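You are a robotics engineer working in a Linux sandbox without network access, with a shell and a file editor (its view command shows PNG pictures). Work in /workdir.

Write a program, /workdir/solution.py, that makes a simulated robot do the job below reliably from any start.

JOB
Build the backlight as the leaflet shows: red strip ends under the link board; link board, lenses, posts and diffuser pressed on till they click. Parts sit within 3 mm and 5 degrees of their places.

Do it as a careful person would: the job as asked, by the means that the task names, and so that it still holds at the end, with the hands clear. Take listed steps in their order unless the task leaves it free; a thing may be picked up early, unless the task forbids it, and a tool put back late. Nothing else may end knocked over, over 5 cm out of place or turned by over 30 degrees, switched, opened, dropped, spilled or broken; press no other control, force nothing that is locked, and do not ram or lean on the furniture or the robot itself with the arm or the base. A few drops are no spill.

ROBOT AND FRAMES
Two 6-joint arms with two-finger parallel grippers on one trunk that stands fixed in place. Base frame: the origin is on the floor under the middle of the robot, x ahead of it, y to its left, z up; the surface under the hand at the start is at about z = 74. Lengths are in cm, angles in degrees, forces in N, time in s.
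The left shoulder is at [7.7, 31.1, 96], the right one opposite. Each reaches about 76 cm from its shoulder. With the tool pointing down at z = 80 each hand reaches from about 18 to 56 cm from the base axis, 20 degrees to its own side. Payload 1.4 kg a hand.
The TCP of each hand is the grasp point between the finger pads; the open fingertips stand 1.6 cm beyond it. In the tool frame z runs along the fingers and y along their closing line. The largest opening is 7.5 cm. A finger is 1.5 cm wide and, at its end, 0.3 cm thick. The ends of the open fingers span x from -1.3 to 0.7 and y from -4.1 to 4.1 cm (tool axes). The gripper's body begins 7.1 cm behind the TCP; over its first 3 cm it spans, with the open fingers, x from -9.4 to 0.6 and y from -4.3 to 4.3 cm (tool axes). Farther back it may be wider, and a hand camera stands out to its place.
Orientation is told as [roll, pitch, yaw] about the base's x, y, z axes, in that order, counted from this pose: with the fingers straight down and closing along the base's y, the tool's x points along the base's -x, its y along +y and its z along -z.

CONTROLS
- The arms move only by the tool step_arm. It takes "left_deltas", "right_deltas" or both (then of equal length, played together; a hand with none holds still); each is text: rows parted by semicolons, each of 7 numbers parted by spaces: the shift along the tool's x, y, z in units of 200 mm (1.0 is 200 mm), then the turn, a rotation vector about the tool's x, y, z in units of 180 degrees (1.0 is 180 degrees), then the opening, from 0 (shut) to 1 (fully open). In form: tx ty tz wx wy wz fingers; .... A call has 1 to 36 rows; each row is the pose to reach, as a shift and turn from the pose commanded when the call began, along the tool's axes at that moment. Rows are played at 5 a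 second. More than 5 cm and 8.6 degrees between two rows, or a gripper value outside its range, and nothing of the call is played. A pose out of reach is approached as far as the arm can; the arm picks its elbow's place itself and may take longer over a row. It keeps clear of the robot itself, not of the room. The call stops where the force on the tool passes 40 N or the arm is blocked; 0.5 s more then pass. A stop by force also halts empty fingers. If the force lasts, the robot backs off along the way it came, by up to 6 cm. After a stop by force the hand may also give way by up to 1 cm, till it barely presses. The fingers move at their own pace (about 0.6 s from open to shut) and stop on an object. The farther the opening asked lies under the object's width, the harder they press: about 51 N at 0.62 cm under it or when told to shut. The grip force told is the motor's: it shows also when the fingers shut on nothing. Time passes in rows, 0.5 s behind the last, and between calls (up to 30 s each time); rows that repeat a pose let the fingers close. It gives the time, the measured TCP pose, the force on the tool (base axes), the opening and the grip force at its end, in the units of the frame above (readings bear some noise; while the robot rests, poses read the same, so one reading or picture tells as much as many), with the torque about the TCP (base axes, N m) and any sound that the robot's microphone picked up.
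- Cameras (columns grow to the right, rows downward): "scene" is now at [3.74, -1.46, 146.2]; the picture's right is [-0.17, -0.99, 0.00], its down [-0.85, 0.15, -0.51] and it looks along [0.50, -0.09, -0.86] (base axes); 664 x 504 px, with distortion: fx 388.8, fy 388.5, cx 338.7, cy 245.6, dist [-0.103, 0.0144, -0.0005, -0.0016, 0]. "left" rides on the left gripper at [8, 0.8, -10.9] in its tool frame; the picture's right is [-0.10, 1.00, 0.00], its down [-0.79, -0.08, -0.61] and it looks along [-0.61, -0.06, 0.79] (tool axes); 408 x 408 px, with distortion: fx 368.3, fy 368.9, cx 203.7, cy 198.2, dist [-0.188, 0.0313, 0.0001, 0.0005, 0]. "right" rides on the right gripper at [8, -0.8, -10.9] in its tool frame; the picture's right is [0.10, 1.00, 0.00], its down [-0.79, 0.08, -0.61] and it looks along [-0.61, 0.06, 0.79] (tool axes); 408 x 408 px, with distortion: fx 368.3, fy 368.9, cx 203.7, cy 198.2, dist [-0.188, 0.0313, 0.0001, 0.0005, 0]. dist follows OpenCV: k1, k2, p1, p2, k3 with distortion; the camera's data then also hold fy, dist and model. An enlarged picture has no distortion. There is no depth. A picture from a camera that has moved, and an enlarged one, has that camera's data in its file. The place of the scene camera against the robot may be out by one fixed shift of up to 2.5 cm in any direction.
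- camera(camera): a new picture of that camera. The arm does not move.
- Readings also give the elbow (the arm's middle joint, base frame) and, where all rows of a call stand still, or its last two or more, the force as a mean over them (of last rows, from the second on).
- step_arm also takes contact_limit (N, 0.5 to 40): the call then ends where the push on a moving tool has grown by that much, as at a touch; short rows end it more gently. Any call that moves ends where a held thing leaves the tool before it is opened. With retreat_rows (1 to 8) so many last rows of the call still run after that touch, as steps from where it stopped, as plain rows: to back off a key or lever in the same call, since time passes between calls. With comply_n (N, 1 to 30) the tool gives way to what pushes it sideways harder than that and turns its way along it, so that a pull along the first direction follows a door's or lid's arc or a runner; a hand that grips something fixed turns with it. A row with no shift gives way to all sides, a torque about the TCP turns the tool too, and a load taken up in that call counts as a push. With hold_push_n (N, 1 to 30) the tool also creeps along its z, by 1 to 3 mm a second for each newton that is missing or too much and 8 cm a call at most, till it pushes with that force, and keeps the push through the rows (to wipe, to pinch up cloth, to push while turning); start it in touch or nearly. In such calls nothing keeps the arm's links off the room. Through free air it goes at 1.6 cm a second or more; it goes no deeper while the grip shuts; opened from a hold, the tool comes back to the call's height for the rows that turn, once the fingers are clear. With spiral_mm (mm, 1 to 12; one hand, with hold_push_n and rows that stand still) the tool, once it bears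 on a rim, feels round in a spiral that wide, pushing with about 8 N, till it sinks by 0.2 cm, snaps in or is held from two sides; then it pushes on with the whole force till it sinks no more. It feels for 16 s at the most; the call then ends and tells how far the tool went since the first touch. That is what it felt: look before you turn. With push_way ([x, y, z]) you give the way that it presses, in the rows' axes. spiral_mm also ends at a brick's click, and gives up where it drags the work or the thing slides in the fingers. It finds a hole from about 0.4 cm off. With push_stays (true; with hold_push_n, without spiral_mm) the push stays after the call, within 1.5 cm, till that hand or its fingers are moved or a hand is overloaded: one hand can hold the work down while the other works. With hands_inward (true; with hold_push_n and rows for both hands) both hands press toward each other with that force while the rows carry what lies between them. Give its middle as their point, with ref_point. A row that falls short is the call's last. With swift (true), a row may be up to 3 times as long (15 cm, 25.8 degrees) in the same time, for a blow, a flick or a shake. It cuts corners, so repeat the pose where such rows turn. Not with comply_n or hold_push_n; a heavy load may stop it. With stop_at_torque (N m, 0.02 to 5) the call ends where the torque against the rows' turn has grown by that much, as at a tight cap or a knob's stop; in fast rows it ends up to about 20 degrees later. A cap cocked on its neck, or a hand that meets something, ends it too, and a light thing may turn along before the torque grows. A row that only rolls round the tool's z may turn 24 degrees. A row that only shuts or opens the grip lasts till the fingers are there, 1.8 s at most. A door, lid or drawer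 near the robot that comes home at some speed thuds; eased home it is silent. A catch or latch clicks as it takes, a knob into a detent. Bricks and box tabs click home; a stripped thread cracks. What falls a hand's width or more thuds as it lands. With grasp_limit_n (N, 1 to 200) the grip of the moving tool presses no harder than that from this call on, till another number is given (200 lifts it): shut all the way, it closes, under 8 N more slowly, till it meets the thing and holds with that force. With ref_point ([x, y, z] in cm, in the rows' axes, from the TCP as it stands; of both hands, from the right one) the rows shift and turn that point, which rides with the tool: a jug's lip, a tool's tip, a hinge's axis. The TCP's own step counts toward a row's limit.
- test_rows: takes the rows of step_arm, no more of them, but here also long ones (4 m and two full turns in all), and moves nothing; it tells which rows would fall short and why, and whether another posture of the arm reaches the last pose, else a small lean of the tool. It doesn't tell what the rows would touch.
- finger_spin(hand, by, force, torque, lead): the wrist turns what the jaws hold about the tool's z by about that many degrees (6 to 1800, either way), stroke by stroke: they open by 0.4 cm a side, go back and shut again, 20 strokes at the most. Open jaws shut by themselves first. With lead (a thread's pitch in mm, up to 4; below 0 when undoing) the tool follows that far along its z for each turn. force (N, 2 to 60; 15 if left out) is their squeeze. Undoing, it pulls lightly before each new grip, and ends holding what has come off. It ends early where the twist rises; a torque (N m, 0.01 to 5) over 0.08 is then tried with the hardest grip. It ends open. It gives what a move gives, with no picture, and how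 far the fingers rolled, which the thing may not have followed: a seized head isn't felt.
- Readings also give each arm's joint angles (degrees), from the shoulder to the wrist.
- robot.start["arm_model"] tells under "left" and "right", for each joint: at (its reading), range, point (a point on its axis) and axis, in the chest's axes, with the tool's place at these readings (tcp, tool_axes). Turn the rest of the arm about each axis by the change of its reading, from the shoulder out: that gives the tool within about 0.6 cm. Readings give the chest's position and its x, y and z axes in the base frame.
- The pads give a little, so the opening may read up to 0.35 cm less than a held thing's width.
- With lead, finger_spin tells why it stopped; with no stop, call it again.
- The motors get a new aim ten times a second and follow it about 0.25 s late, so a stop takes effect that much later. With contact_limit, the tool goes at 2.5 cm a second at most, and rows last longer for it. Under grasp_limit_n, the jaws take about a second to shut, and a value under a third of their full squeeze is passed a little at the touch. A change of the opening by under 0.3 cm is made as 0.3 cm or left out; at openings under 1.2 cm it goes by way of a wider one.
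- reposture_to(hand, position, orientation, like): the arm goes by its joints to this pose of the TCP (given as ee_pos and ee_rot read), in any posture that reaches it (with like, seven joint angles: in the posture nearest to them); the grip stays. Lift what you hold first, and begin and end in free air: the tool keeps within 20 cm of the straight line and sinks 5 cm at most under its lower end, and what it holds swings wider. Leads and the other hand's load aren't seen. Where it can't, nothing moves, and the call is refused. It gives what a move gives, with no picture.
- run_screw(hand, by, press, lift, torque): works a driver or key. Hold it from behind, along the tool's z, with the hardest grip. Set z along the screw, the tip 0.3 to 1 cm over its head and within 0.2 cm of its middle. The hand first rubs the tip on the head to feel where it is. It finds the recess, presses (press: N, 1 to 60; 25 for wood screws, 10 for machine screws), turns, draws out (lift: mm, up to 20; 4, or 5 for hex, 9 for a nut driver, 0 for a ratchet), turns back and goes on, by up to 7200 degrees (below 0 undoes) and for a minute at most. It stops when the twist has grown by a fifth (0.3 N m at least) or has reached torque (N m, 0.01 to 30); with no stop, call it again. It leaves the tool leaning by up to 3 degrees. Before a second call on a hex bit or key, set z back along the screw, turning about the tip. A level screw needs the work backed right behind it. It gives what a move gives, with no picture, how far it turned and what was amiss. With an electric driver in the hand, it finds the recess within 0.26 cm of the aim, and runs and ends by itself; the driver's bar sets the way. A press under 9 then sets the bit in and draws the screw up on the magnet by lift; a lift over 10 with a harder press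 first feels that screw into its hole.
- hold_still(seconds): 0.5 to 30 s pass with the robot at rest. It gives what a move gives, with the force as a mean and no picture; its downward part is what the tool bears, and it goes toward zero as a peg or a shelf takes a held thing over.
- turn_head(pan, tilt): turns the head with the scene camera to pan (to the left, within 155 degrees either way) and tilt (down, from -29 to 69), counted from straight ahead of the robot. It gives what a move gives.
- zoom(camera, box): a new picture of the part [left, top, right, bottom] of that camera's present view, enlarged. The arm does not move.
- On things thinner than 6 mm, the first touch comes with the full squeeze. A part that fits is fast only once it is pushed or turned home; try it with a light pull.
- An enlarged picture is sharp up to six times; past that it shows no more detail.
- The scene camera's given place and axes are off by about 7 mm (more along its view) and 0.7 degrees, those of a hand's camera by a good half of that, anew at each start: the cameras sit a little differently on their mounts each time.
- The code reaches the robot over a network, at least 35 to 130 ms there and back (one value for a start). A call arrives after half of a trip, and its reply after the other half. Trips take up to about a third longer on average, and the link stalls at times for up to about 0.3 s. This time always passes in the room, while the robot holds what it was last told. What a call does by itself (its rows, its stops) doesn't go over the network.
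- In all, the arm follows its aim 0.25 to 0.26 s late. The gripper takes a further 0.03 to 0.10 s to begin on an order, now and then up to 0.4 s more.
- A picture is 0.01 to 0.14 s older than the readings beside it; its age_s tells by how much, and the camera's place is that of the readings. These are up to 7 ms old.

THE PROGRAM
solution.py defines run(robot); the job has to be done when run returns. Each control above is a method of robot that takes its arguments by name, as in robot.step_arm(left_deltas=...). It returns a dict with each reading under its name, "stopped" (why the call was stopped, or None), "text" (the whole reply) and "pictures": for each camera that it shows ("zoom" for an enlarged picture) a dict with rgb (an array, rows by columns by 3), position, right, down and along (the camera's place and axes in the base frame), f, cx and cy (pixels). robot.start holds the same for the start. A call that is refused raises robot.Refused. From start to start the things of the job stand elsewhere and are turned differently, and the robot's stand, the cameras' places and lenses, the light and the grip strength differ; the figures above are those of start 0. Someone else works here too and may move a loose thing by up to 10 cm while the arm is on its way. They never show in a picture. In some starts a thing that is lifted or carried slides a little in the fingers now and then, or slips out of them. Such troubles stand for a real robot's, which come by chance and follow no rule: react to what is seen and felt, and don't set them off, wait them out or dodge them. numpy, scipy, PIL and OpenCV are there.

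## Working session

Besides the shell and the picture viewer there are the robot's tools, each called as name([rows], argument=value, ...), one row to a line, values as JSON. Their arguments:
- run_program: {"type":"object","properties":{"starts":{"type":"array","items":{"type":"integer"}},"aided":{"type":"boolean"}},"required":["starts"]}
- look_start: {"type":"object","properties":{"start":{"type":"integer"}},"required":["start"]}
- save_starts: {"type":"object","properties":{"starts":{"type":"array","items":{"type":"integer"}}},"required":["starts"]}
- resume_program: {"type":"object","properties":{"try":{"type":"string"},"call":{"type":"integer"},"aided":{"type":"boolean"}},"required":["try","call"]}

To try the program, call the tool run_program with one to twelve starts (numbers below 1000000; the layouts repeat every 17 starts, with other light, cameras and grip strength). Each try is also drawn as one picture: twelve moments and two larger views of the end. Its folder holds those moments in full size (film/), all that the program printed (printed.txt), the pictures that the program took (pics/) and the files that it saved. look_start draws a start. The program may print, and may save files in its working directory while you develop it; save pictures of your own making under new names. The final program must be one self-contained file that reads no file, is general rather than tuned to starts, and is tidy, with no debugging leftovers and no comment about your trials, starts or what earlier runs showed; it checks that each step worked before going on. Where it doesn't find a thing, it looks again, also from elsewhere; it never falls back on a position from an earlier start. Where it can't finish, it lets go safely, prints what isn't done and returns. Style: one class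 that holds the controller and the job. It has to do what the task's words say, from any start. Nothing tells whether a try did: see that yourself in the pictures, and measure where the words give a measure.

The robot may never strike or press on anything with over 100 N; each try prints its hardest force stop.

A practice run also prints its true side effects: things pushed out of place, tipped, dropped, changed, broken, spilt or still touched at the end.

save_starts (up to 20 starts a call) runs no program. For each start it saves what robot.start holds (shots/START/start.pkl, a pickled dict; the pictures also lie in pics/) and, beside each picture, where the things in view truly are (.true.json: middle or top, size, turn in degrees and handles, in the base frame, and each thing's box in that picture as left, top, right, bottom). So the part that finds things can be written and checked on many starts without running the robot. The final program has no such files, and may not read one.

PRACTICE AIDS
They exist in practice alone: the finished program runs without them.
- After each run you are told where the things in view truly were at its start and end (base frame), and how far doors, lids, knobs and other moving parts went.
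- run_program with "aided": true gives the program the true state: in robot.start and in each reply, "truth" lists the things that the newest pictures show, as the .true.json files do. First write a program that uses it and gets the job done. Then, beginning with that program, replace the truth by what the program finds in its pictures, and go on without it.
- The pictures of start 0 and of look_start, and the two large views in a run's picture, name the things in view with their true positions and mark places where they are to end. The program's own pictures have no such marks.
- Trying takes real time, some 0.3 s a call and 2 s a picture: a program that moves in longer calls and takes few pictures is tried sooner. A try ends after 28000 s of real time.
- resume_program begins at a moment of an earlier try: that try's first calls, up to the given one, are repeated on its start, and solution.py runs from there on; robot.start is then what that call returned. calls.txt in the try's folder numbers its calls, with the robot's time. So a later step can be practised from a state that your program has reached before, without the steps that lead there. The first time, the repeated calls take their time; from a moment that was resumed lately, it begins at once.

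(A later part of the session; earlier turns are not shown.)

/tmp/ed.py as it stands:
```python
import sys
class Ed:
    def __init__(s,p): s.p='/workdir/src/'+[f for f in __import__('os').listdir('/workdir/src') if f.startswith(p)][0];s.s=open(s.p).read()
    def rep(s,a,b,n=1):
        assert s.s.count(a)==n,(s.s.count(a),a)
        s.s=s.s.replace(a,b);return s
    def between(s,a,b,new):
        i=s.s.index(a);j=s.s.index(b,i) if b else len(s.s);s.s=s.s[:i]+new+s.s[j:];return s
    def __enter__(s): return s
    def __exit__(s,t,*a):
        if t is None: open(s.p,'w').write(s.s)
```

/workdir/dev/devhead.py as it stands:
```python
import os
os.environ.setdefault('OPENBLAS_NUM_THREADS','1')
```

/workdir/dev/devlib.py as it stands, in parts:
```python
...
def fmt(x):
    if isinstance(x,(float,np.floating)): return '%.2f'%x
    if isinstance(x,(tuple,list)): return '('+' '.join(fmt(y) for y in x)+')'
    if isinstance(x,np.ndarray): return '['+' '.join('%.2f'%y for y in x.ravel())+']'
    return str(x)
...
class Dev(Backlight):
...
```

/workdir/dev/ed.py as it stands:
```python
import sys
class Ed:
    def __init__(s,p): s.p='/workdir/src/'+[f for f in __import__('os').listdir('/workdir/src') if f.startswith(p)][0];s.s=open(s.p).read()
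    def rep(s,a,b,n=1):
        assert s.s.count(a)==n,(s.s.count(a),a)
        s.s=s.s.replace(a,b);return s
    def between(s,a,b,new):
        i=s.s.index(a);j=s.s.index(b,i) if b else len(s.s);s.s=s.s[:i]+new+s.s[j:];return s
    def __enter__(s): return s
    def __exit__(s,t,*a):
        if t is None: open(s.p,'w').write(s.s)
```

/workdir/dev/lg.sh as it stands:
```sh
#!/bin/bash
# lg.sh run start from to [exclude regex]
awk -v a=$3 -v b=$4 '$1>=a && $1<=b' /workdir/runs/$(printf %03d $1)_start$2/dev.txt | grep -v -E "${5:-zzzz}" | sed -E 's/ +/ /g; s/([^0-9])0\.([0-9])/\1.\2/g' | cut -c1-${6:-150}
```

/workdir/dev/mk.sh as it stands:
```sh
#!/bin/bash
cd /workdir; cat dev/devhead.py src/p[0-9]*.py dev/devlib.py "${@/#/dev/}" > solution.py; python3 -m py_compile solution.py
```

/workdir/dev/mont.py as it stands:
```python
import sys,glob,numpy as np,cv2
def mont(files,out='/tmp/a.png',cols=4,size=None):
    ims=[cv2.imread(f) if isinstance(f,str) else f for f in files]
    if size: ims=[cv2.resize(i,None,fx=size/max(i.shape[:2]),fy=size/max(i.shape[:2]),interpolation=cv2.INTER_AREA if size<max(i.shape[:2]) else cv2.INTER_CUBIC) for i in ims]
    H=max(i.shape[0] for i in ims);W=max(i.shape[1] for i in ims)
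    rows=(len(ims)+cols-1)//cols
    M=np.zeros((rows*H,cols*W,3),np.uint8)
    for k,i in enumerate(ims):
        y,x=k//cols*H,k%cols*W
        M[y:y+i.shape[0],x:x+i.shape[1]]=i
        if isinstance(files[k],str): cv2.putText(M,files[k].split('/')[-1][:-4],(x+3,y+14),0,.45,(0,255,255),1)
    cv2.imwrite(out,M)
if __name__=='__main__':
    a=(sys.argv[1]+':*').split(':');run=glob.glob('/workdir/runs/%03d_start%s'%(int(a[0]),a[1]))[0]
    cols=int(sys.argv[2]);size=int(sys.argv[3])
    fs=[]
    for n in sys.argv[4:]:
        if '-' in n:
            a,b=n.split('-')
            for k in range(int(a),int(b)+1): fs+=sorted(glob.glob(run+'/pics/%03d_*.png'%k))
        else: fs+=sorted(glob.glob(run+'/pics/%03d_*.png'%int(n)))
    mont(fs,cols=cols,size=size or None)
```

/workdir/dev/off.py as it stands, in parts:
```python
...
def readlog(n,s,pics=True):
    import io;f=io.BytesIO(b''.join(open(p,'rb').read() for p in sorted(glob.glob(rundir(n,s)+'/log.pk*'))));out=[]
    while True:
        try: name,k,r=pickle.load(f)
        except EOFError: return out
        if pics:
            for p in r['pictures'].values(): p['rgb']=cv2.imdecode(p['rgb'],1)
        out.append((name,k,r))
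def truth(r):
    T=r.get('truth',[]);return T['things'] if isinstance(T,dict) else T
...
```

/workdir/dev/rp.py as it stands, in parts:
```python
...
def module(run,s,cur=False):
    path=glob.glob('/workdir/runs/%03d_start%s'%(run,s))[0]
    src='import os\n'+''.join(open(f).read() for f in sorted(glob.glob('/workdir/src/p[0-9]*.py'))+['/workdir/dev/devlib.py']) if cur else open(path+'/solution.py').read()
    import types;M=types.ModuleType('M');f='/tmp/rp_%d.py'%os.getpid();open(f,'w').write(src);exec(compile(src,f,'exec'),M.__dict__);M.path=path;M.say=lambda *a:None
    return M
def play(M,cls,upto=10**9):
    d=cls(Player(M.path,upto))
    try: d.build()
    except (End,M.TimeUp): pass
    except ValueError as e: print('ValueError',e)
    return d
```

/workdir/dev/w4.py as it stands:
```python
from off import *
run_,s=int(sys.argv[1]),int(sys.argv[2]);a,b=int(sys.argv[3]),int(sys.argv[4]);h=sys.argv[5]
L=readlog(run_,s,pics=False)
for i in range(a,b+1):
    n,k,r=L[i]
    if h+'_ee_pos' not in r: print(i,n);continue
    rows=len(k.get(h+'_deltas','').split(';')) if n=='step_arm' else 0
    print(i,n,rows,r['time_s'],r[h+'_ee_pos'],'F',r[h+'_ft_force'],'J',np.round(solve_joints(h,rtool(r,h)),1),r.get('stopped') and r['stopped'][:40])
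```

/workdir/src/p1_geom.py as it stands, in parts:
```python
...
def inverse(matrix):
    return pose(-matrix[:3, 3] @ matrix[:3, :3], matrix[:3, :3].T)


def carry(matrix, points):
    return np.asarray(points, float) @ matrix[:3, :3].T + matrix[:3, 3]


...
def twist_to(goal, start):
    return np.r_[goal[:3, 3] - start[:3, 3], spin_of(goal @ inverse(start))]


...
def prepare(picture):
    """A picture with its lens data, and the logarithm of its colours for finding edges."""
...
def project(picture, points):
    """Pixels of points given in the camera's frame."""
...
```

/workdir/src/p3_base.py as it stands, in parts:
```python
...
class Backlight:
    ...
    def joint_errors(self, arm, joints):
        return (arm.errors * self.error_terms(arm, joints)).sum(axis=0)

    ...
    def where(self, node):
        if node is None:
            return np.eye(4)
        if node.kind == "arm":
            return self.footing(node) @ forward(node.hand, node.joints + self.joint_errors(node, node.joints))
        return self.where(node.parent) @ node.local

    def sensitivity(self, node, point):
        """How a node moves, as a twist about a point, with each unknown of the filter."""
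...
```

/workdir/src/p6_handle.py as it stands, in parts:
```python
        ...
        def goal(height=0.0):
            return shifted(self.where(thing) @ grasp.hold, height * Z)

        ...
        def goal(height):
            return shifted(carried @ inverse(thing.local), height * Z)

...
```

```bash
cd /workdir/dev; export PYTHONPATH=$PYTHONPATH:.; cat > z8.py <<'EOF'
from rp import *
import sys
run,st,ns=int(sys.argv[1]),sys.argv[2],[int(x) for x in sys.argv[3].split(',')]
M=module(run,st);globals().update({k:v for k,v in vars(M).items() if not k.startswith('__')})
class D(M.Dev):
    def snap(s,arm,*a):
        p=M.Dev.snap(s,arm,*a)
        if s.robot.n in ns:
            C=s.where(arm.camera);R=s.sensitivity(arm.camera,C[:3,3])
            print(s.robot.n,arm.hand,'J',fmt(arm.joints),'err',fmt(s.joint_errors(arm,arm.joints)),'\n   cam',fmt(C[:3,3]),'vs told',fmt(twist_to(C,p.told)),'sd',fmt(np.sqrt(np.diag(R@s.covariance@R.T))),'tool',fmt(s.where(arm)[:3,3]))
        return p
play(M,D,max(ns)+1)
EOF
python z8.py 27 51 31,139,141,154,165,176,187,189,191; sed -n '137,143p;152,156p' ../runs/027_start51/calls.txt | cut -c1-150; python w4.py 27 51 175 191 left | cut -c1-150
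```

```text
31 left J [19.79 26.84 110.89 38.10 65.17 -66.56] err [0.24 0.20 -0.76 -2.83 2.54 -0.08] 
   cam [39.12 26.13 87.51] vs told [0.39 -0.80 -0.22 1.33 -4.48 -0.29] sd [0.62 0.36 0.17 0.37 0.32 0.39] tool [38.69 14.83 81.18]
139 left J [15.16 72.77 47.78 15.60 89.63 -86.93] err [0.02 0.91 0.19 -3.97 1.99 -0.14] 
   cam [67.30 25.86 87.61] vs told [-0.34 -0.22 0.52 1.13 -3.75 1.24] sd [0.24 0.21 0.17 0.25 0.27 0.33] tool [72.67 16.63 80.28]
141 left J [15.42 77.42 46.34 11.92 90.27 -87.43] err [0.11 0.89 0.31 -3.99 1.87 -0.05] 
   cam [67.45 25.52 84.51] vs told [-0.35 -0.33 0.55 1.04 -3.78 1.17] sd [0.23 0.17 0.09 0.19 0.18 0.30] tool [72.87 16.34 77.14]
154 left J [7.88 78.43 23.61 56.01 63.80 -37.61] err [0.06 0.97 0.27 -4.26 2.22 -0.05] 
   cam [57.03 27.39 83.43] vs told [0.36 -0.46 -0.21 1.96 -3.61 0.52] sd [0.24 0.16 0.09 0.18 0.20 0.30] tool [64.12 17.34 79.35]
165 left J [7.87 79.57 21.51 57.18 63.73 -37.79] err [0.06 0.97 0.27 -4.27 2.23 -0.05] 
   cam [57.07 27.42 83.34] vs told [0.31 -0.44 -0.25 2.02 -3.47 0.52] sd [0.24 0.16 0.09 0.18 0.20 0.30] tool [64.12 17.35 79.24]
176 left J [18.86 75.26 27.11 53.72 121.00 48.15] err [0.06 1.03 0.26 -4.16 1.98 -0.16] 
   cam [54.13 9.06 84.00] vs told [0.93 0.02 -0.45 0.85 -3.96 0.36] sd [0.18 0.16 0.08 0.22 0.19 0.30] tool [64.70 16.19 81.67]
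187 left J [5.40 62.62 59.42 24.96 55.12 -35.35] err [0.06 1.00 0.25 -4.11 2.18 -0.00] 
   cam [56.80 27.93 81.30] vs told [0.49 -0.47 0.22 1.85 -3.82 0.78] sd [0.24 0.16 0.09 0.18 0.21 0.30] tool [64.23 17.38 80.09]
189 left J [5.74 66.13 59.12 21.34 54.49 -35.78] err [0.05 0.99 0.27 -4.17 2.28 -0.01] 
   cam [57.21 27.57 78.47] vs told [0.48 -0.44 0.18 1.86 -3.95 0.92] sd [0.23 0.14 0.06 0.11 0.15 0.27] tool [64.48 16.89 77.38]
191 left J [5.53 66.66 60.50 18.87 54.27 -35.52] err [0.20 0.94 0.25 -4.16 2.28 -0.11] 
   cam [57.18 27.58 77.53] vs told [0.53 -0.60 0.23 1.90 -4.03 0.76] sd [0.23 0.14 0.06 0.11 0.16 0.27] tool [64.46 16.91 76.56]
137 192.4 s zoom
138 197.9 s step_arm
139 198.0 s camera
140 199.7 s step_arm
141 199.8 s zoom
142 201.0 s step_arm
143 203.0 s step_arm
152 214.8 s zoom
153 224.0 s step_arm
154 224.1 s camera
155 232.6 s step_arm
156 234.0 s step_arm
175 step_arm 17 274.1 [64.19, 16.21, 80.8] F [2.2, 0.0, 0.5] J [ 18.9  75.3  27.1  53.7 121.   48.1] None
176 camera
177 step_arm 4 276.3 [63.85, 16.27, 80.11] F [0.6, -0.1, -1.0] J [ 18.9  74.7  29.7  52.5 121.   48.2] None
178 step_arm 1 277.7 [63.86, 16.27, 80.11] F [0.7, 0.0, 0.1] J [ 18.9  74.7  29.5  52.6 121.   48.2] None
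179 step_arm 17 281.7 [25.79, 41.7, 100.01] F [0.8, 0.7, -0.1] J [-26.8   3.   97.6  83.4  88.4 -26.7] None
180 zoom
181 zoom
182 zoom
183 zoom
184 zoom
185 zoom
186 step_arm 17 291.4 [63.68, 17.09, 79.41] F [-0.3, 0.6, -0.5] J [  5.4  62.6  59.4  25.   55.1 -35.4] None
187 camera
188 step_arm 5 293.2 [63.93, 16.57, 76.75] F [-2.2, 0.0, 0.7] J [  5.7  66.1  59.1  21.3  54.5 -35.8] None
189 zoom
190 step_arm 4 294.8 [63.92, 16.72, 75.87] F [-0.3, 0.8, 1.0] J [  5.5  66.7  60.5  18.9  54.3 -35.5] None
191 zoom
```

```bash
cd /workdir/dev; export PYTHONPATH=$PYTHONPATH:.; python - <<'EOF'
from off import *
L=readlog(27,51)
for i in (154,165,176,187):
    r=L[i][2];p=prepare(r['pictures']['left']);print(i,r.get('taken'),r['pictures']['left'].get('age_s'))
    for t in truth(r):
        px=project(p,carry(inverse(p.told),t['centre']))
        print('   ',t['name'],t['centre'],t.get('box'),fmt(px))
print(L[153][2]['text'][:900])
mont([L[i][2]['pictures']['left']['rgb'] for i in (154,165,176,187)],cols=4,size=408)
EOF
```

```text
154  0.137
    backlight pan [42.7, -17.6, 75.6] None [-133.88 205.11]
    light strip [41.5, -21.6, 75.4] None [-134.74 209.33]
    light strip [43.8, -13.4, 75.4] None [-133.21 195.51]
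    link board [66.4, 12.7, 74.5] None [208.05 143.47]
    frosted lens [37.7, 31.3, 74.5] None [-112.54 -118.98]
    frosted lens [44.7, 30.5, 74.5] None [-112.54 -118.98]
    frosted lens [33.2, -3.1, 74.5] None [-140.88 92.67]
    frosted lens [50.4, 14.7, 75.1] None [-132.23 27.27]
    frosted lens [65.1, 3.8, 74.5] None [125.04 183.70]
    frosted lens [43.8, 14.0, 74.5] None [-115.26 -82.47]
    frosted lens [61.7, -8.0, 74.5] None [48.09 210.34]
    support post [36.4, 27.5, 74.6] None [-112.54 -118.98]
    support post [50.2, 27.4, 74.6] None [-112.54 -118.98]
    support post [43.4, 8.8, 74.6] None [-133.56 35.94]
    framed diffuser [43.4, -49.9, 75.0] None [-85.41 243.19]
    parts board [52.5, 11.0, 74.3] None [-67.30 75.88]
165  0.129
    backlight pan [42.7, -17.6, 75.6] None [-133.62 205.53]
    light strip [41.5, -21.6, 75.4] None [-134.41 209.72]
    light strip [43.8, -13.4, 75.4] None [-133.04 195.97]
    link board [66.4, 12.7, 74.5] None [207.43 143.73]
    frosted lens [37.7, 31.3, 74.5] None [-112.54 -118.98]
    frosted lens [44.7, 30.5, 74.5] None [-112.54 -118.98]
    frosted lens [33.2, -3.1, 74.5] None [-141.00 93.84]
    frosted lens [50.4, 14.7, 75.1] None [-132.32 27.82]
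    frosted lens [65.1, 3.8, 74.5] None [124.70 184.01]
    frosted lens [43.8, 14.0, 74.5] None [-115.37 -81.47]
    frosted lens [61.7, -8.0, 74.5] None [48.07 210.64]
    support post [36.4, 27.5, 74.6] None [-112.54 -118.98]
    support post [50.2, 27.4, 74.6] None [-112.54 -118.98]
    support post [43.4, 8.8, 74.6] None [-133.71 36.90]
    framed diffuser [43.4, -49.9, 75.0] None [-84.80 243.41]
    parts board [52.5, 11.0, 74.3] None [-68.57 76.58]
176  0.109
    backlight pan [42.7, -17.6, 75.6] None [-112.54 -118.98]
    light strip [41.5, -21.6, 75.4] None [-112.54 -118.98]
    light strip [43.8, -13.4, 75.4] None [-112.54 -118.98]
    link board [66.4, 12.7, 74.5] None [97.13 53.62]
    frosted lens [37.7, 31.3, 74.5] None [522.06 -120.04]
    frosted lens [44.7, 30.5, 74.5] None [522.06 -120.04]
    frosted lens [33.2, -3.1, 74.5] None [-112.54 -118.98]
    frosted lens [50.4, 14.7, 75.1] None [522.06 -120.04]
    frosted lens [65.1, 3.8, 74.5] None [-125.77 -12.25]
    frosted lens [43.8, 14.0, 74.5] None [522.06 -120.04]
    frosted lens [61.7, -8.0, 74.5] None [-112.54 -118.98]
    support post [36.4, 27.5, 74.6] None [522.06 -120.04]
    support post [50.2, 27.4, 74.6] None [528.27 -55.16]
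    support post [43.4, 8.8, 74.6] None [522.06 -120.04]
    framed diffuser [43.4, -49.9, 75.0] None [-112.54 -118.98]
    parts board [52.5, 11.0, 74.3] None [332.10 -145.26]
187  0.132
    backlight pan [42.7, -17.6, 75.6] None [-137.85 174.90]
    light strip [41.5, -21.6, 75.4] None [-138.23 177.26]
    light strip [43.8, -13.4, 75.4] None [-138.50 167.67]
    link board [66.4, 12.7, 74.5] None [202.26 109.14]
    frosted lens [37.7, 31.3, 74.5] None [-112.54 -118.98]
    frosted lens [44.7, 30.5, 74.5] None [-112.54 -118.98]
    frosted lens [33.2, -3.1, 74.5] None [-140.84 92.30]
    frosted lens [50.4, 14.7, 75.1] None [-133.15 33.22]
    frosted lens [65.1, 3.8, 74.5] None [119.55 141.56]
    frosted lens [43.8, 14.0, 74.5] None [-115.77 -77.98]
    frosted lens [61.7, -8.0, 74.5] None [44.21 163.98]
    support post [36.4, 27.5, 74.6] None [-112.54 -118.98]
    support post [50.2, 27.4, 74.6] None [-112.54 -118.98]
    support post [43.4, 8.8, 74.6] None [-134.23 40.41]
    framed diffuser [43.4, -49.9, 75.0] None [-85.42 195.98]
    parts board [52.5, 11.0, 74.3] None [-90.48 68.97]
time_s: 224.0
left_ee_pos: [63.4, 17.07, 78.95]
left_ee_rot: [-6.6, -33.1, -48.7]
left_ft_force: [3.0, -0.3, -1.5]
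left_moment: [0.02, 0.03, 0.02]
left_width: 3.0
left_gripper_force: 0.0
left_joint angles: [7.9, 78.4, 0.0, 23.7, 56.0, 63.8, -37.6]
left_elbow: [33.6, 26.19, 101.3]
right_ee_pos: [16.78, -55.2, 100.32]
right_ee_rot: [0.5, -1.2, -59.8]
right_ft_force: [0.1, -0.7, -0.1]
right_moment: [-0.06, -0.01, 0.03]
right_width: 2.3
right_gripper_force: 0.0
right_joint angles: [-66.2, 9.2, 0.0, 89.2, 80.6, 89.4, -6.4]
right_elbow: [8.51, -35.69, 122.1]
left joints allow a turn about the tool's z of: [80.0, 0.0]
chest position: [-0.01, -0.0, 96.0]
chest axes: [[1.0, 0.0, 0.0], [0.0, 1.0, 0.0], [0.0, 0.0, 1.0]]
head pan, tilt: [-0.1, 58.0]
```

View /tmp/a.png

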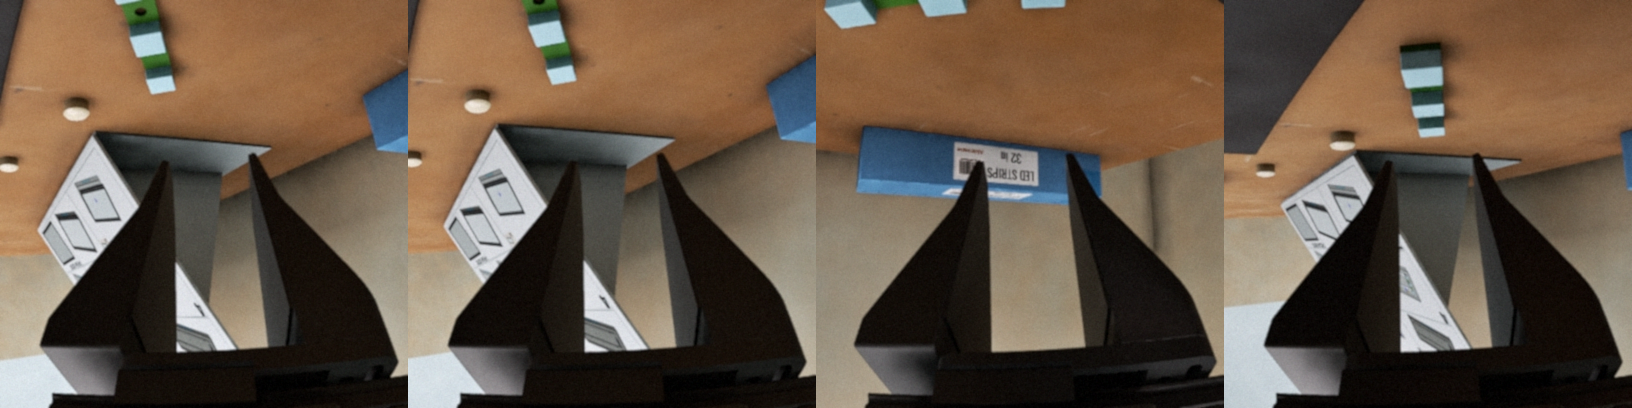

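```bash
cd /workdir; cat > solution.py <<'EOF'
import numpy as np
def run(robot):
    for k in range(4):
        r=robot.camera(camera="left");p=r["pictures"]["left"];print(k,np.round(p["position"],2),np.round(p["along"],3),p.get("age_s"))
        r=robot.hold_still(seconds=0.5+k);print(r["time_s"],r["left_ee_pos"],r["left_joint angles"],r["left_ft_force"],r["left_moment"])
EOF
```

```text
(no output)
```

resume_program(try="027_start51", call=153, aided=true)

```text
start 51: the program ran to its end; ended at 235 s after 8 calls; force stops 0; side effects: none; picture: runs/028_start51/film.png
truly, at the start (base frame, cm): backlight pan middle [42.7, -17.6, 75.6], turned -15.0 degrees; light strip middle [32.3, 11.0, 75.6], turned -90.0 degrees; light strip middle [37.7, 11.0, 75.6], turned -90.0 degrees; link board middle [70.8, 15.1, 74.5], turned 36.0 degrees; frosted lens middle [57.1, 23.9, 75.0], turned 65.0 degrees; frosted lens middle [37.7, 31.3, 74.5], turned -84.0 degrees; frosted lens middle [44.7, 30.5, 74.5], turned -111.0 degrees; frosted lens middle [33.2, -3.1, 74.5], turned 101.0 degrees; frosted lens middle [50.4, 14.7, 75.1], turned -47.0 degrees; frosted lens middle [65.1, 3.8, 74.5], turned -104.0 degrees; frosted lens middle [43.8, 14.0, 74.5], turned 173.0 degrees; frosted lens middle [61.7, -8.0, 74.5], turned 40.0 degrees; support post middle [36.4, 27.5, 74.6], turned -21.0 degrees; support post middle [50.2, 27.4, 74.6], turned -57.0 degrees; support post middle [43.4, 8.8, 74.6], turned 104.0 degrees; framed diffuser middle [43.4, -49.9, 75.0], turned -121.0 degrees
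truly, at the end (base frame, cm): backlight pan middle [42.7, -17.6, 75.6], turned -15.0 degrees; light strip middle [41.5, -21.6, 75.4], turned -15.0 degrees; light strip middle [43.8, -13.4, 75.4], turned -15.0 degrees; link board middle [66.4, 12.7, 74.5], turned 37.0 degrees; frosted lens middle [57.1, 23.9, 75.0], turned 65.0 degrees; frosted lens middle [37.7, 31.3, 74.5], turned -84.0 degrees; frosted lens middle [44.7, 30.5, 74.5], turned -111.0 degrees; frosted lens middle [33.2, -3.1, 74.5], turned 101.0 degrees; frosted lens middle [50.4, 14.7, 75.1], turned -47.0 degrees; frosted lens middle [65.1, 3.8, 74.5], turned -104.0 degrees; frosted lens middle [43.8, 14.0, 74.5], turned 173.0 degrees; frosted lens middle [61.7, -8.0, 74.5], turned 40.0 degrees; support post middle [36.4, 27.5, 74.6], turned -21.0 degrees; support post middle [50.2, 27.4, 74.6], turned -57.0 degrees; support post middle [43.4, 8.8, 74.6], turned 104.0 degrees; framed diffuser middle [43.4, -49.9, 75.0], turned -121.0 degrees
0 [56.67 27.84 83.64] [ 0.507 -0.802 -0.316] 0.137
225.2 [63.8, 17.0, 79.26] [7.9, 78.2, 0.0, 23.6, 55.2, 63.8, -37.6] [2.4, 0.2, -0.8] [0.04, 0.07, 0.01]
1 [56.85 27.81 83.72] [ 0.511 -0.802 -0.31 ] 0.117
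227.4 [63.6, 17.03, 79.02] [7.9, 78.2, 0.0, 24.1, 55.2, 63.8, -37.6] [3.2, -0.2, -0.8] [0.02, 0.02, 0.0]
2 [56.7  27.84 83.58] [ 0.508 -0.802 -0.314] 0.132
230.8 [63.6, 17.01, 79.05] [7.9, 78.1, 0.0, 24.2, 55.2, 63.8, -37.7] [2.7, -0.1, -0.3] [-0.02, 0.07, -0.01]
3 [56.71 27.82 83.6 ] [ 0.508 -0.802 -0.314] 0.14
235.0 [63.6, 16.97, 79.08] [7.9, 78.1, 0.0, 24.2, 55.1, 63.7, -37.7] [2.9, 0.6, -1.1] [0.02, -0.01, 0.01]
```

```bash
cd /workdir/dev; export PYTHONPATH=$PYTHONPATH:.; bash mk.sh; ls ../runs/028_start51/pics | tail -12; python - <<'EOF'
import cv2,glob,numpy as np
F=sorted(glob.glob('/workdir/runs/028_start51/pics/*left.png'))[-4:]
cv2.imwrite('/tmp/a.png',np.hstack([cv2.imread(f) for f in F]))
EOF
```

```text
182_left.json
182_left.png
184_left.json
184_left.png
186_left.json
186_left.png
188_left.json
188_left.png
```

View /tmp/a.png

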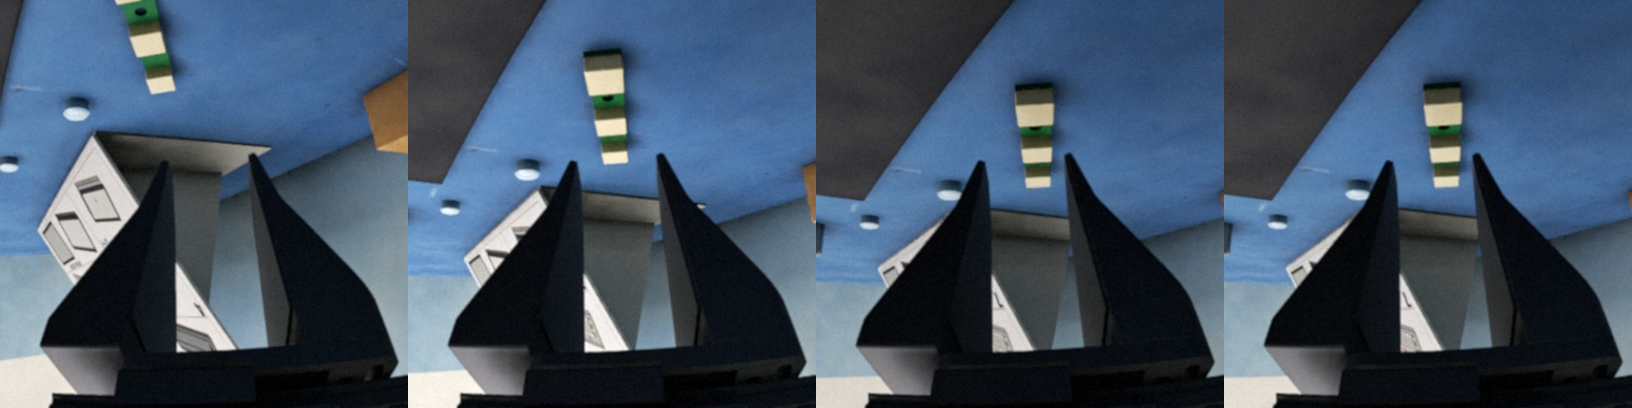

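```bash
cd /workdir/dev; export PYTHONPATH=$PYTHONPATH:.; python - <<'EOF'
from ed import Ed
with Ed('p3') as e:
    e.rep('''        if free and abs(arm.aim - arm.joints).max() > 4:    # a nearly stretched arm comes to rest late
            self.play(arm, rows[-1:] * 10)''','''        if free and (abs(arm.aim - arm.joints).max() > 4 or goal[2] < 38):    # a nearly stretched arm comes to rest late
            self.play(arm, rows[-1:] * 14)''')
EOF
grep -H 'arm stopped' ../runs/02[67]_start*/dev.txt | sed 's/..\/runs\///; s/\/dev.txt//' | cut -c1-170; bash lg.sh 27 52 88 150 'blot|seat \(|hold \(|guess|peak|obs ' 130 | head -40
```

```text
026_start36:145 223 NOTE the left arm stopped: stopped in row 4 (left hand): the arm was blocked; the commanded pose is now the measured one
026_start36:146 226 NOTE the left arm stopped: stopped in row 12 (left hand): the arm was blocked; the commanded pose is now the measured one
026_start38:124 171 NOTE the left arm stopped: stopped in row 8 (left hand): the arm was blocked; the commanded pose is now the measured one
026_start38:125 174 NOTE the left arm stopped: stopped in row 13 (left hand): the arm was blocked; the commanded pose is now the measured one
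026_start38:126 177 NOTE the left arm stopped: stopped in row 12 (left hand): the arm was blocked; the commanded pose is now the measured one
026_start38:127 180 NOTE the left arm stopped: stopped in row 13 (left hand): the arm was blocked; the commanded pose is now the measured one
026_start43:479 669 NOTE the right arm stopped: stopped in row 11 (right hand): the held thing left the tool; the commanded pose is now the measured one
026_start43:520 716 NOTE the right arm stopped: stopped in row 5 (right hand): the arm was blocked (hand on something outside); the commanded pose is now the measured one
026_start46:102 146 NOTE the left arm stopped: stopped in row 14 (left hand): the arm was blocked; the commanded pose is now the measured one
027_start48:327 486 NOTE the right arm stopped: stopped in row 5 (right hand): the held thing left the tool; the commanded pose is now the measured one
027_start48:527 782 NOTE the left arm stopped: stopped in row 6 (left hand): the held thing left the tool; the commanded pose is now the measured one
027_start51:583 888 NOTE the left arm stopped: stopped in row 5 (left hand): the held thing left the tool; the commanded pose is now the measured one
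027_start54:119 169 NOTE the right arm stopped: stopped in row 5 (right hand): the arm was blocked; the commanded pose is now the measured one
027_start55:124 182 NOTE the right arm stopped: stopped in row 6 (right hand): the held thing left the tool; the commanded pose is now the measured one
027_start61:133 188 NOTE the left arm stopped: stopped in row 7 (left hand): the arm was blocked; the commanded pose is now the measured one
027_start61:238 332 NOTE the right arm stopped: stopped in row 6 (right hand): the held thing left the tool; the commanded pose is now the measured one
027_start61:738 1090 NOTE the right arm stopped: stopped in row 6 (right hand): the held thing left the tool; the commanded pose is now the measured one
027_start63:99 134 NOTE the left arm stopped: stopped in row 2 (left hand): the arm was blocked (hand on something outside); the commanded pose is now the measured one
90 128 SURVEY moved False {}
91 128 inspect ((s .97 230 1) (s .98 226 0))
91 128 ==== SEAT 2 board
91 128 pick board right [39.49 20.33 74.80] 13.56 28.24 1.72 [.94 .00 1.77] 30.71 False
102 150 at grasp [-.18 -.31 -.90 -.68 .81 .05]
102 150 NOTE something keeps the fingers from the board
105 156 pick board left [39.47 20.32 74.83] 6.00 32.03 1.10 [1.07 -.02 .55] .43 False
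116 177 at grasp [-.10 .08 -.33 .12 .28 .08]
116 177 target err [-.03 .03 .09] tilt 89/90
117 178 width 1.01 [.08 -.10 .33 .27 .13 -.08]
119 180 true err [-.07 .10 .14] tilt 88/89
119 180 holding inf (18.15 45.97 1 [30.35 3.80 74.80])
121 188 true err [.08 -.00 .09] tilt 91/92
125 194 put [-.08 -.02 .10 .04 .08 -.18]
128 197 pick board right [30.17 3.78 74.80] 2.62 35.88 1.10 [1.00 .02 .55] .44 False
136 214 at grasp [.11 .07 .06 .21 -.12 -.23]
136 214 target err [-.05 -.09 .04] tilt 90/90
137 215 width 1.01 [-.12 -.06 -.06 -.01 -.24 .23]
139 217 true err [-.08 -.17 .08] tilt 88/89
139 217 holding inf (17.53 45.85 1 [29.65 -60.20 74.80])
141 232 true err [.48 -.11 .16] tilt 91/91
145 238 put [-.05 .13 .17 .10 .17 .09]
148 242 pick board right [29.57 -59.98 74.80] 5.64 36.33 1.72 [.94 .00 1.77] 30.03 False
```

```bash
cd /workdir/dev; export PYTHONPATH=$PYTHONPATH:.; bash lg.sh 27 52 148 215 'blot|seat \(|hold \(|guess|peak|obs ' 130 | head -30; python w4.py 27 52 97 103 right | cut -c1-160;  bash lg.sh 27 63 90 112 'blot|seat \(|hold \(|guess|peak' 130 | head; python w4.py 27 63 94 101 left | cut -c1-160; bash lg.sh 26 46 95 104 'blot|seat \(|hold \(|guess|peak' 130 | head;  bash lg.sh 26 43 512 524 'blot|seat \(|hold \(|guess|peak' 130 | head
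```

```text
148 242 pick board right [29.57 -59.98 74.80] 5.64 36.33 1.72 [.94 .00 1.77] 30.03 False
158 257 at grasp [.21 .02 -.78 .45 -1.26 -.39]
158 257 NOTE something keeps the fingers from the board
161 262 pick board right [29.54 -60.05 74.80] 7.50 40.01 1.72 [1.01 .00 1.52] 18.02 False
168 273 at grasp [-.10 .04 -.05 .15 .19 -.02]
168 273 target err [.37 .09 .01] tilt 90/90
169 274 width 1.71 [.05 .09 .07 -.22 .10 -.05]
171 276 true err [.30 .01 .14] tilt 90/90
171 276 holding inf (8.56 10.03 0 [44.00 -22.00 74.00])
173 281 true err [.08 .02 .13] tilt 36/36
177 288 put [-.00 -.06 .13 -.12 .13 -.06]
180 291 pick board right [44.26 -22.01 74.04] .89 1.47 1.60 [.00 -.02 1.75] .16 False
187 300 at grasp [-.14 -.07 -.00 .02 -.04 .02]
187 300 target err [.07 .03 .09] tilt 0/0
188 302 width 1.51 [.07 .14 .00 .04 -.02 -.02]
190 304 true err [.11 -.06 -.01] tilt 0/0
190 304 holding .58 None
192 307 true err [.02 -.06 .08] tilt 0/0
194 309 true err [-.01 -.06 .14] tilt 1/1
196 311 true err [-.01 -.06 .05] tilt 1/1
196 311 miss .51 [.02 -.20 .00 -.15 -.02 -.06]
198 312 true err [.10 -.15 .06] tilt 0/0
198 312 miss .23 [.20 .16 .00 .43 .01 .15]
200 314 true err [-.02 -.10 .01] tilt 1/0
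200 314 miss .17 [.05 .01 .00 .17 .32 -.00]
201 315 down [-.01 .00 .27 -.24 -.30 .04]
202 315 true err [-.04 -.04 .02] tilt 0/0
202 315 seen down [-.00 .00 .28 -.28 -.32 .04]
203 318 push 8.00 (-.60 -1.00 9.30) 0
204 320 push 14.00 (-.40 -1.10 16.50) 0
97 step_arm 4 145.5 [37.27, 21.1, 77.64] F [-1.0, -1.4, 0.7] J [  69.4   75.1   42.5   48.2  118.1 -115.9] None
98 zoom
99 step_arm 2 146.8 [37.28, 21.11, 77.6] F [-1.4, -3.5, 2.1] J [  69.4   75.2   42.4   48.2  118.1 -115.7] None
100 step_arm 2 147.8 [37.33, 21.17, 77.61] F [-0.7, -0.1, 1.3] J [  69.5   75.6   41.8   48.3  118.5 -115.4] None
101 step_arm 2 148.9 [37.33, 21.17, 77.61] F [0.0, -1.0, 2.2] J [  69.5   75.4   42.2   48.   118.5 -115.5] None
102 step_arm 2 149.9 [37.32, 21.16, 77.59] F [-1.3, -0.3, 2.6] J [  69.5   75.5   41.9   48.2  118.5 -115.4] None
103 step_arm 1 152.0 [37.32, 21.16, 77.59] F [-0.7, -1.2, 2.6] J [  69.5   75.5   41.9   48.2  118.5 -115.4] None
92 123 obs False rack 15 [33.77 30.40 74.01] .77 169 s7
92 123 SURVEY moved False {}
93 123 inspect ((s .99 224 1) (s .99 224 1))
93 123 ==== SEAT 2 board
93 123 pick board left [61.00 16.07 74.40] 2.65 4.79 1.60 [-.00 .29 1.88] 20.29 False
95 130 obs False lens 52 [58.12 8.55 74.01] .16 51 s10
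95 130 obs True lens 52 [59.45 8.01 74.80] .98 51 s18
95 130 obs False board 23 [61.01 16.06 74.40] .01 171 s0
95 130 obs True board 23 [62.10 15.85 75.27] .88 181 s18
97 132 obs True board 23 [62.33 15.86 75.25] .77 143 s27
94 step_arm 17 130.0 [61.75, 16.3, 81.96] F [-2.7, 0.3, -1.1] J [ 13.2  70.3  31.3  57.1  79.8 -33.4] None
95 camera
96 step_arm 5 131.9 [62.82, 15.56, 79.48] F [-3.1, 1.5, 0.6] J [ 13.6  76.2  25.3  56.2  79.2 -33.5] None
97 zoom
98 step_arm 3 133.2 [61.38, 15.94, 77.02] F [-17.0, 2.5, 8.4] J [ 13.4  76.6  29.5  55.3  78.9 -33.8] None
99 step_arm 10 134.0 [60.58, 16.19, 75.64] F [3.7, -1.4, 0.2] J [ 13.4  77.9  29.7  56.1  78.9 -33.8] stopped in row 2 (left hand): the arm wa
100 step_arm 4 135.6 [60.84, 16.13, 75.85] F [3.8, 0.3, 0.9] J [ 13.4  77.8  29.4  55.8  78.9 -33.8] None
101 step_arm 6 137.3 [58.75, 16.6, 78.67] F [-3.3, 1.0, 0.5] J [ 13.5  76.3  25.5  65.9  79.1 -33.8] None
98 138 at grasp [.11 .07 .19 -.24 -.21 .16]
98 138 target err [.22 -.06 -.01] tilt 4/4
99 140 width 1.51 [-.08 .13 -.17 -.05 -.32 -.16]
101 142 true err [2.64 -.58 2.09] tilt 6/10
101 142 holding 1.99 None
102 146 NOTE the left arm stopped: stopped in row 14 (left hand): the arm was blocked; the commanded pose is now the measured one
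103 147 holding 10.99 (3.02 8.08 0 [34.00 56.00 74.00])
512 704 true err [.03 .03 -.01] tilt 1/1
512 704 seen down [.20 .02 .41 -.25 -.54 .88]
513 705 down [-.02 -.01 .21 -.37 -.02 .89]
514 705 true err [.05 -.00 .01] tilt 0/0
514 705 seen down [.00 -.00 .21 -.36 -.05 .98]
515 708 push 8.00 (-.10 .10 8.10) 0
516 710 push 14.00 (.00 .30 16.70) 0
517 712 push 20.00 (.10 .20 23.40) 0
518 713 push 26.00 (-.10 -.10 28.80) 0
519 715 push 32.00 (-.90 1.20 36.10) 0
```

```bash
cd /workdir; ls; ls dev; cat dev/mk.sh; wc -l src/*.py; bash dev/mk.sh; python -c "import solution; print('ok')"
```

```text
__pycache__
dev
pics
runs
shots
solution.py
src
start0
a1.py
a2.py
a3.py
a4.py
a5.py
a6.py
a7.py
a8.py
a9.py
b1.py
b2.py
b3.py
c1.py
c2.py
c3.py
cond.sh
d1.py
d2.py
d3.py
d4.py
d5.py
d6.py
d7.py
d8.py
d9.py
devhead.py
devlib.py
devlib_old.py
e1.py
e2.py
e3.py
e4.py
e5.py
e6.py
e7.py
e8.py
ed.py
fitpar.py
h1.py
h2.py
h3.py
h4.py
j1.py
j2.py
j3.py
k0.py
kin0.py
land.py
lg.sh
lib0.py
lib1.py
m1.py
m2.py
m3.py
m4.py
mk.sh
mock.py
mockall.sh
models.py
mont.py
off.py
par.json
pl1.py
pl2.py
pl3.py
pl4.py
pv.py
q1.py
q10.py
q2.py
q3.py
q4.py
q5.py
q6.py
q7.py
q8.py
q9.py
r1.py
r2.py
rp.py
sh1.py
sh2.py
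sh3.py
sl1.py
src_018
src_026
src_027
story.py
t1.py
t2.py
t3.py
t4.py
t5.py
t6.py
top.py
u1.py
u2.py
u3.py
u4.py
u5.py
u6.py
u7.py
u8.py
u9.py
v0.py
w1.py
w2.py
w3.py
w4.py
w5.py
w6.py
x1.py
xplate.py
xpre.py
xprobe.py
z1.py
z2.py
z3.py
z4.py
z5.py
z6.py
z7.py
z8.py
#!/bin/bash
cd /workdir; cat dev/devhead.py src/p[0-9]*.py dev/devlib.py "${@/#/dev/}" > solution.py; python3 -m py_compile solution.py
   502 src/p1_geom.py
   356 src/p2_models.py
   428 src/p3_base.py
   275 src/p4_find.py
   156 src/p5_plan.py
   280 src/p6_handle.py
   139 src/p7_job.py
  2136 total
ok
```

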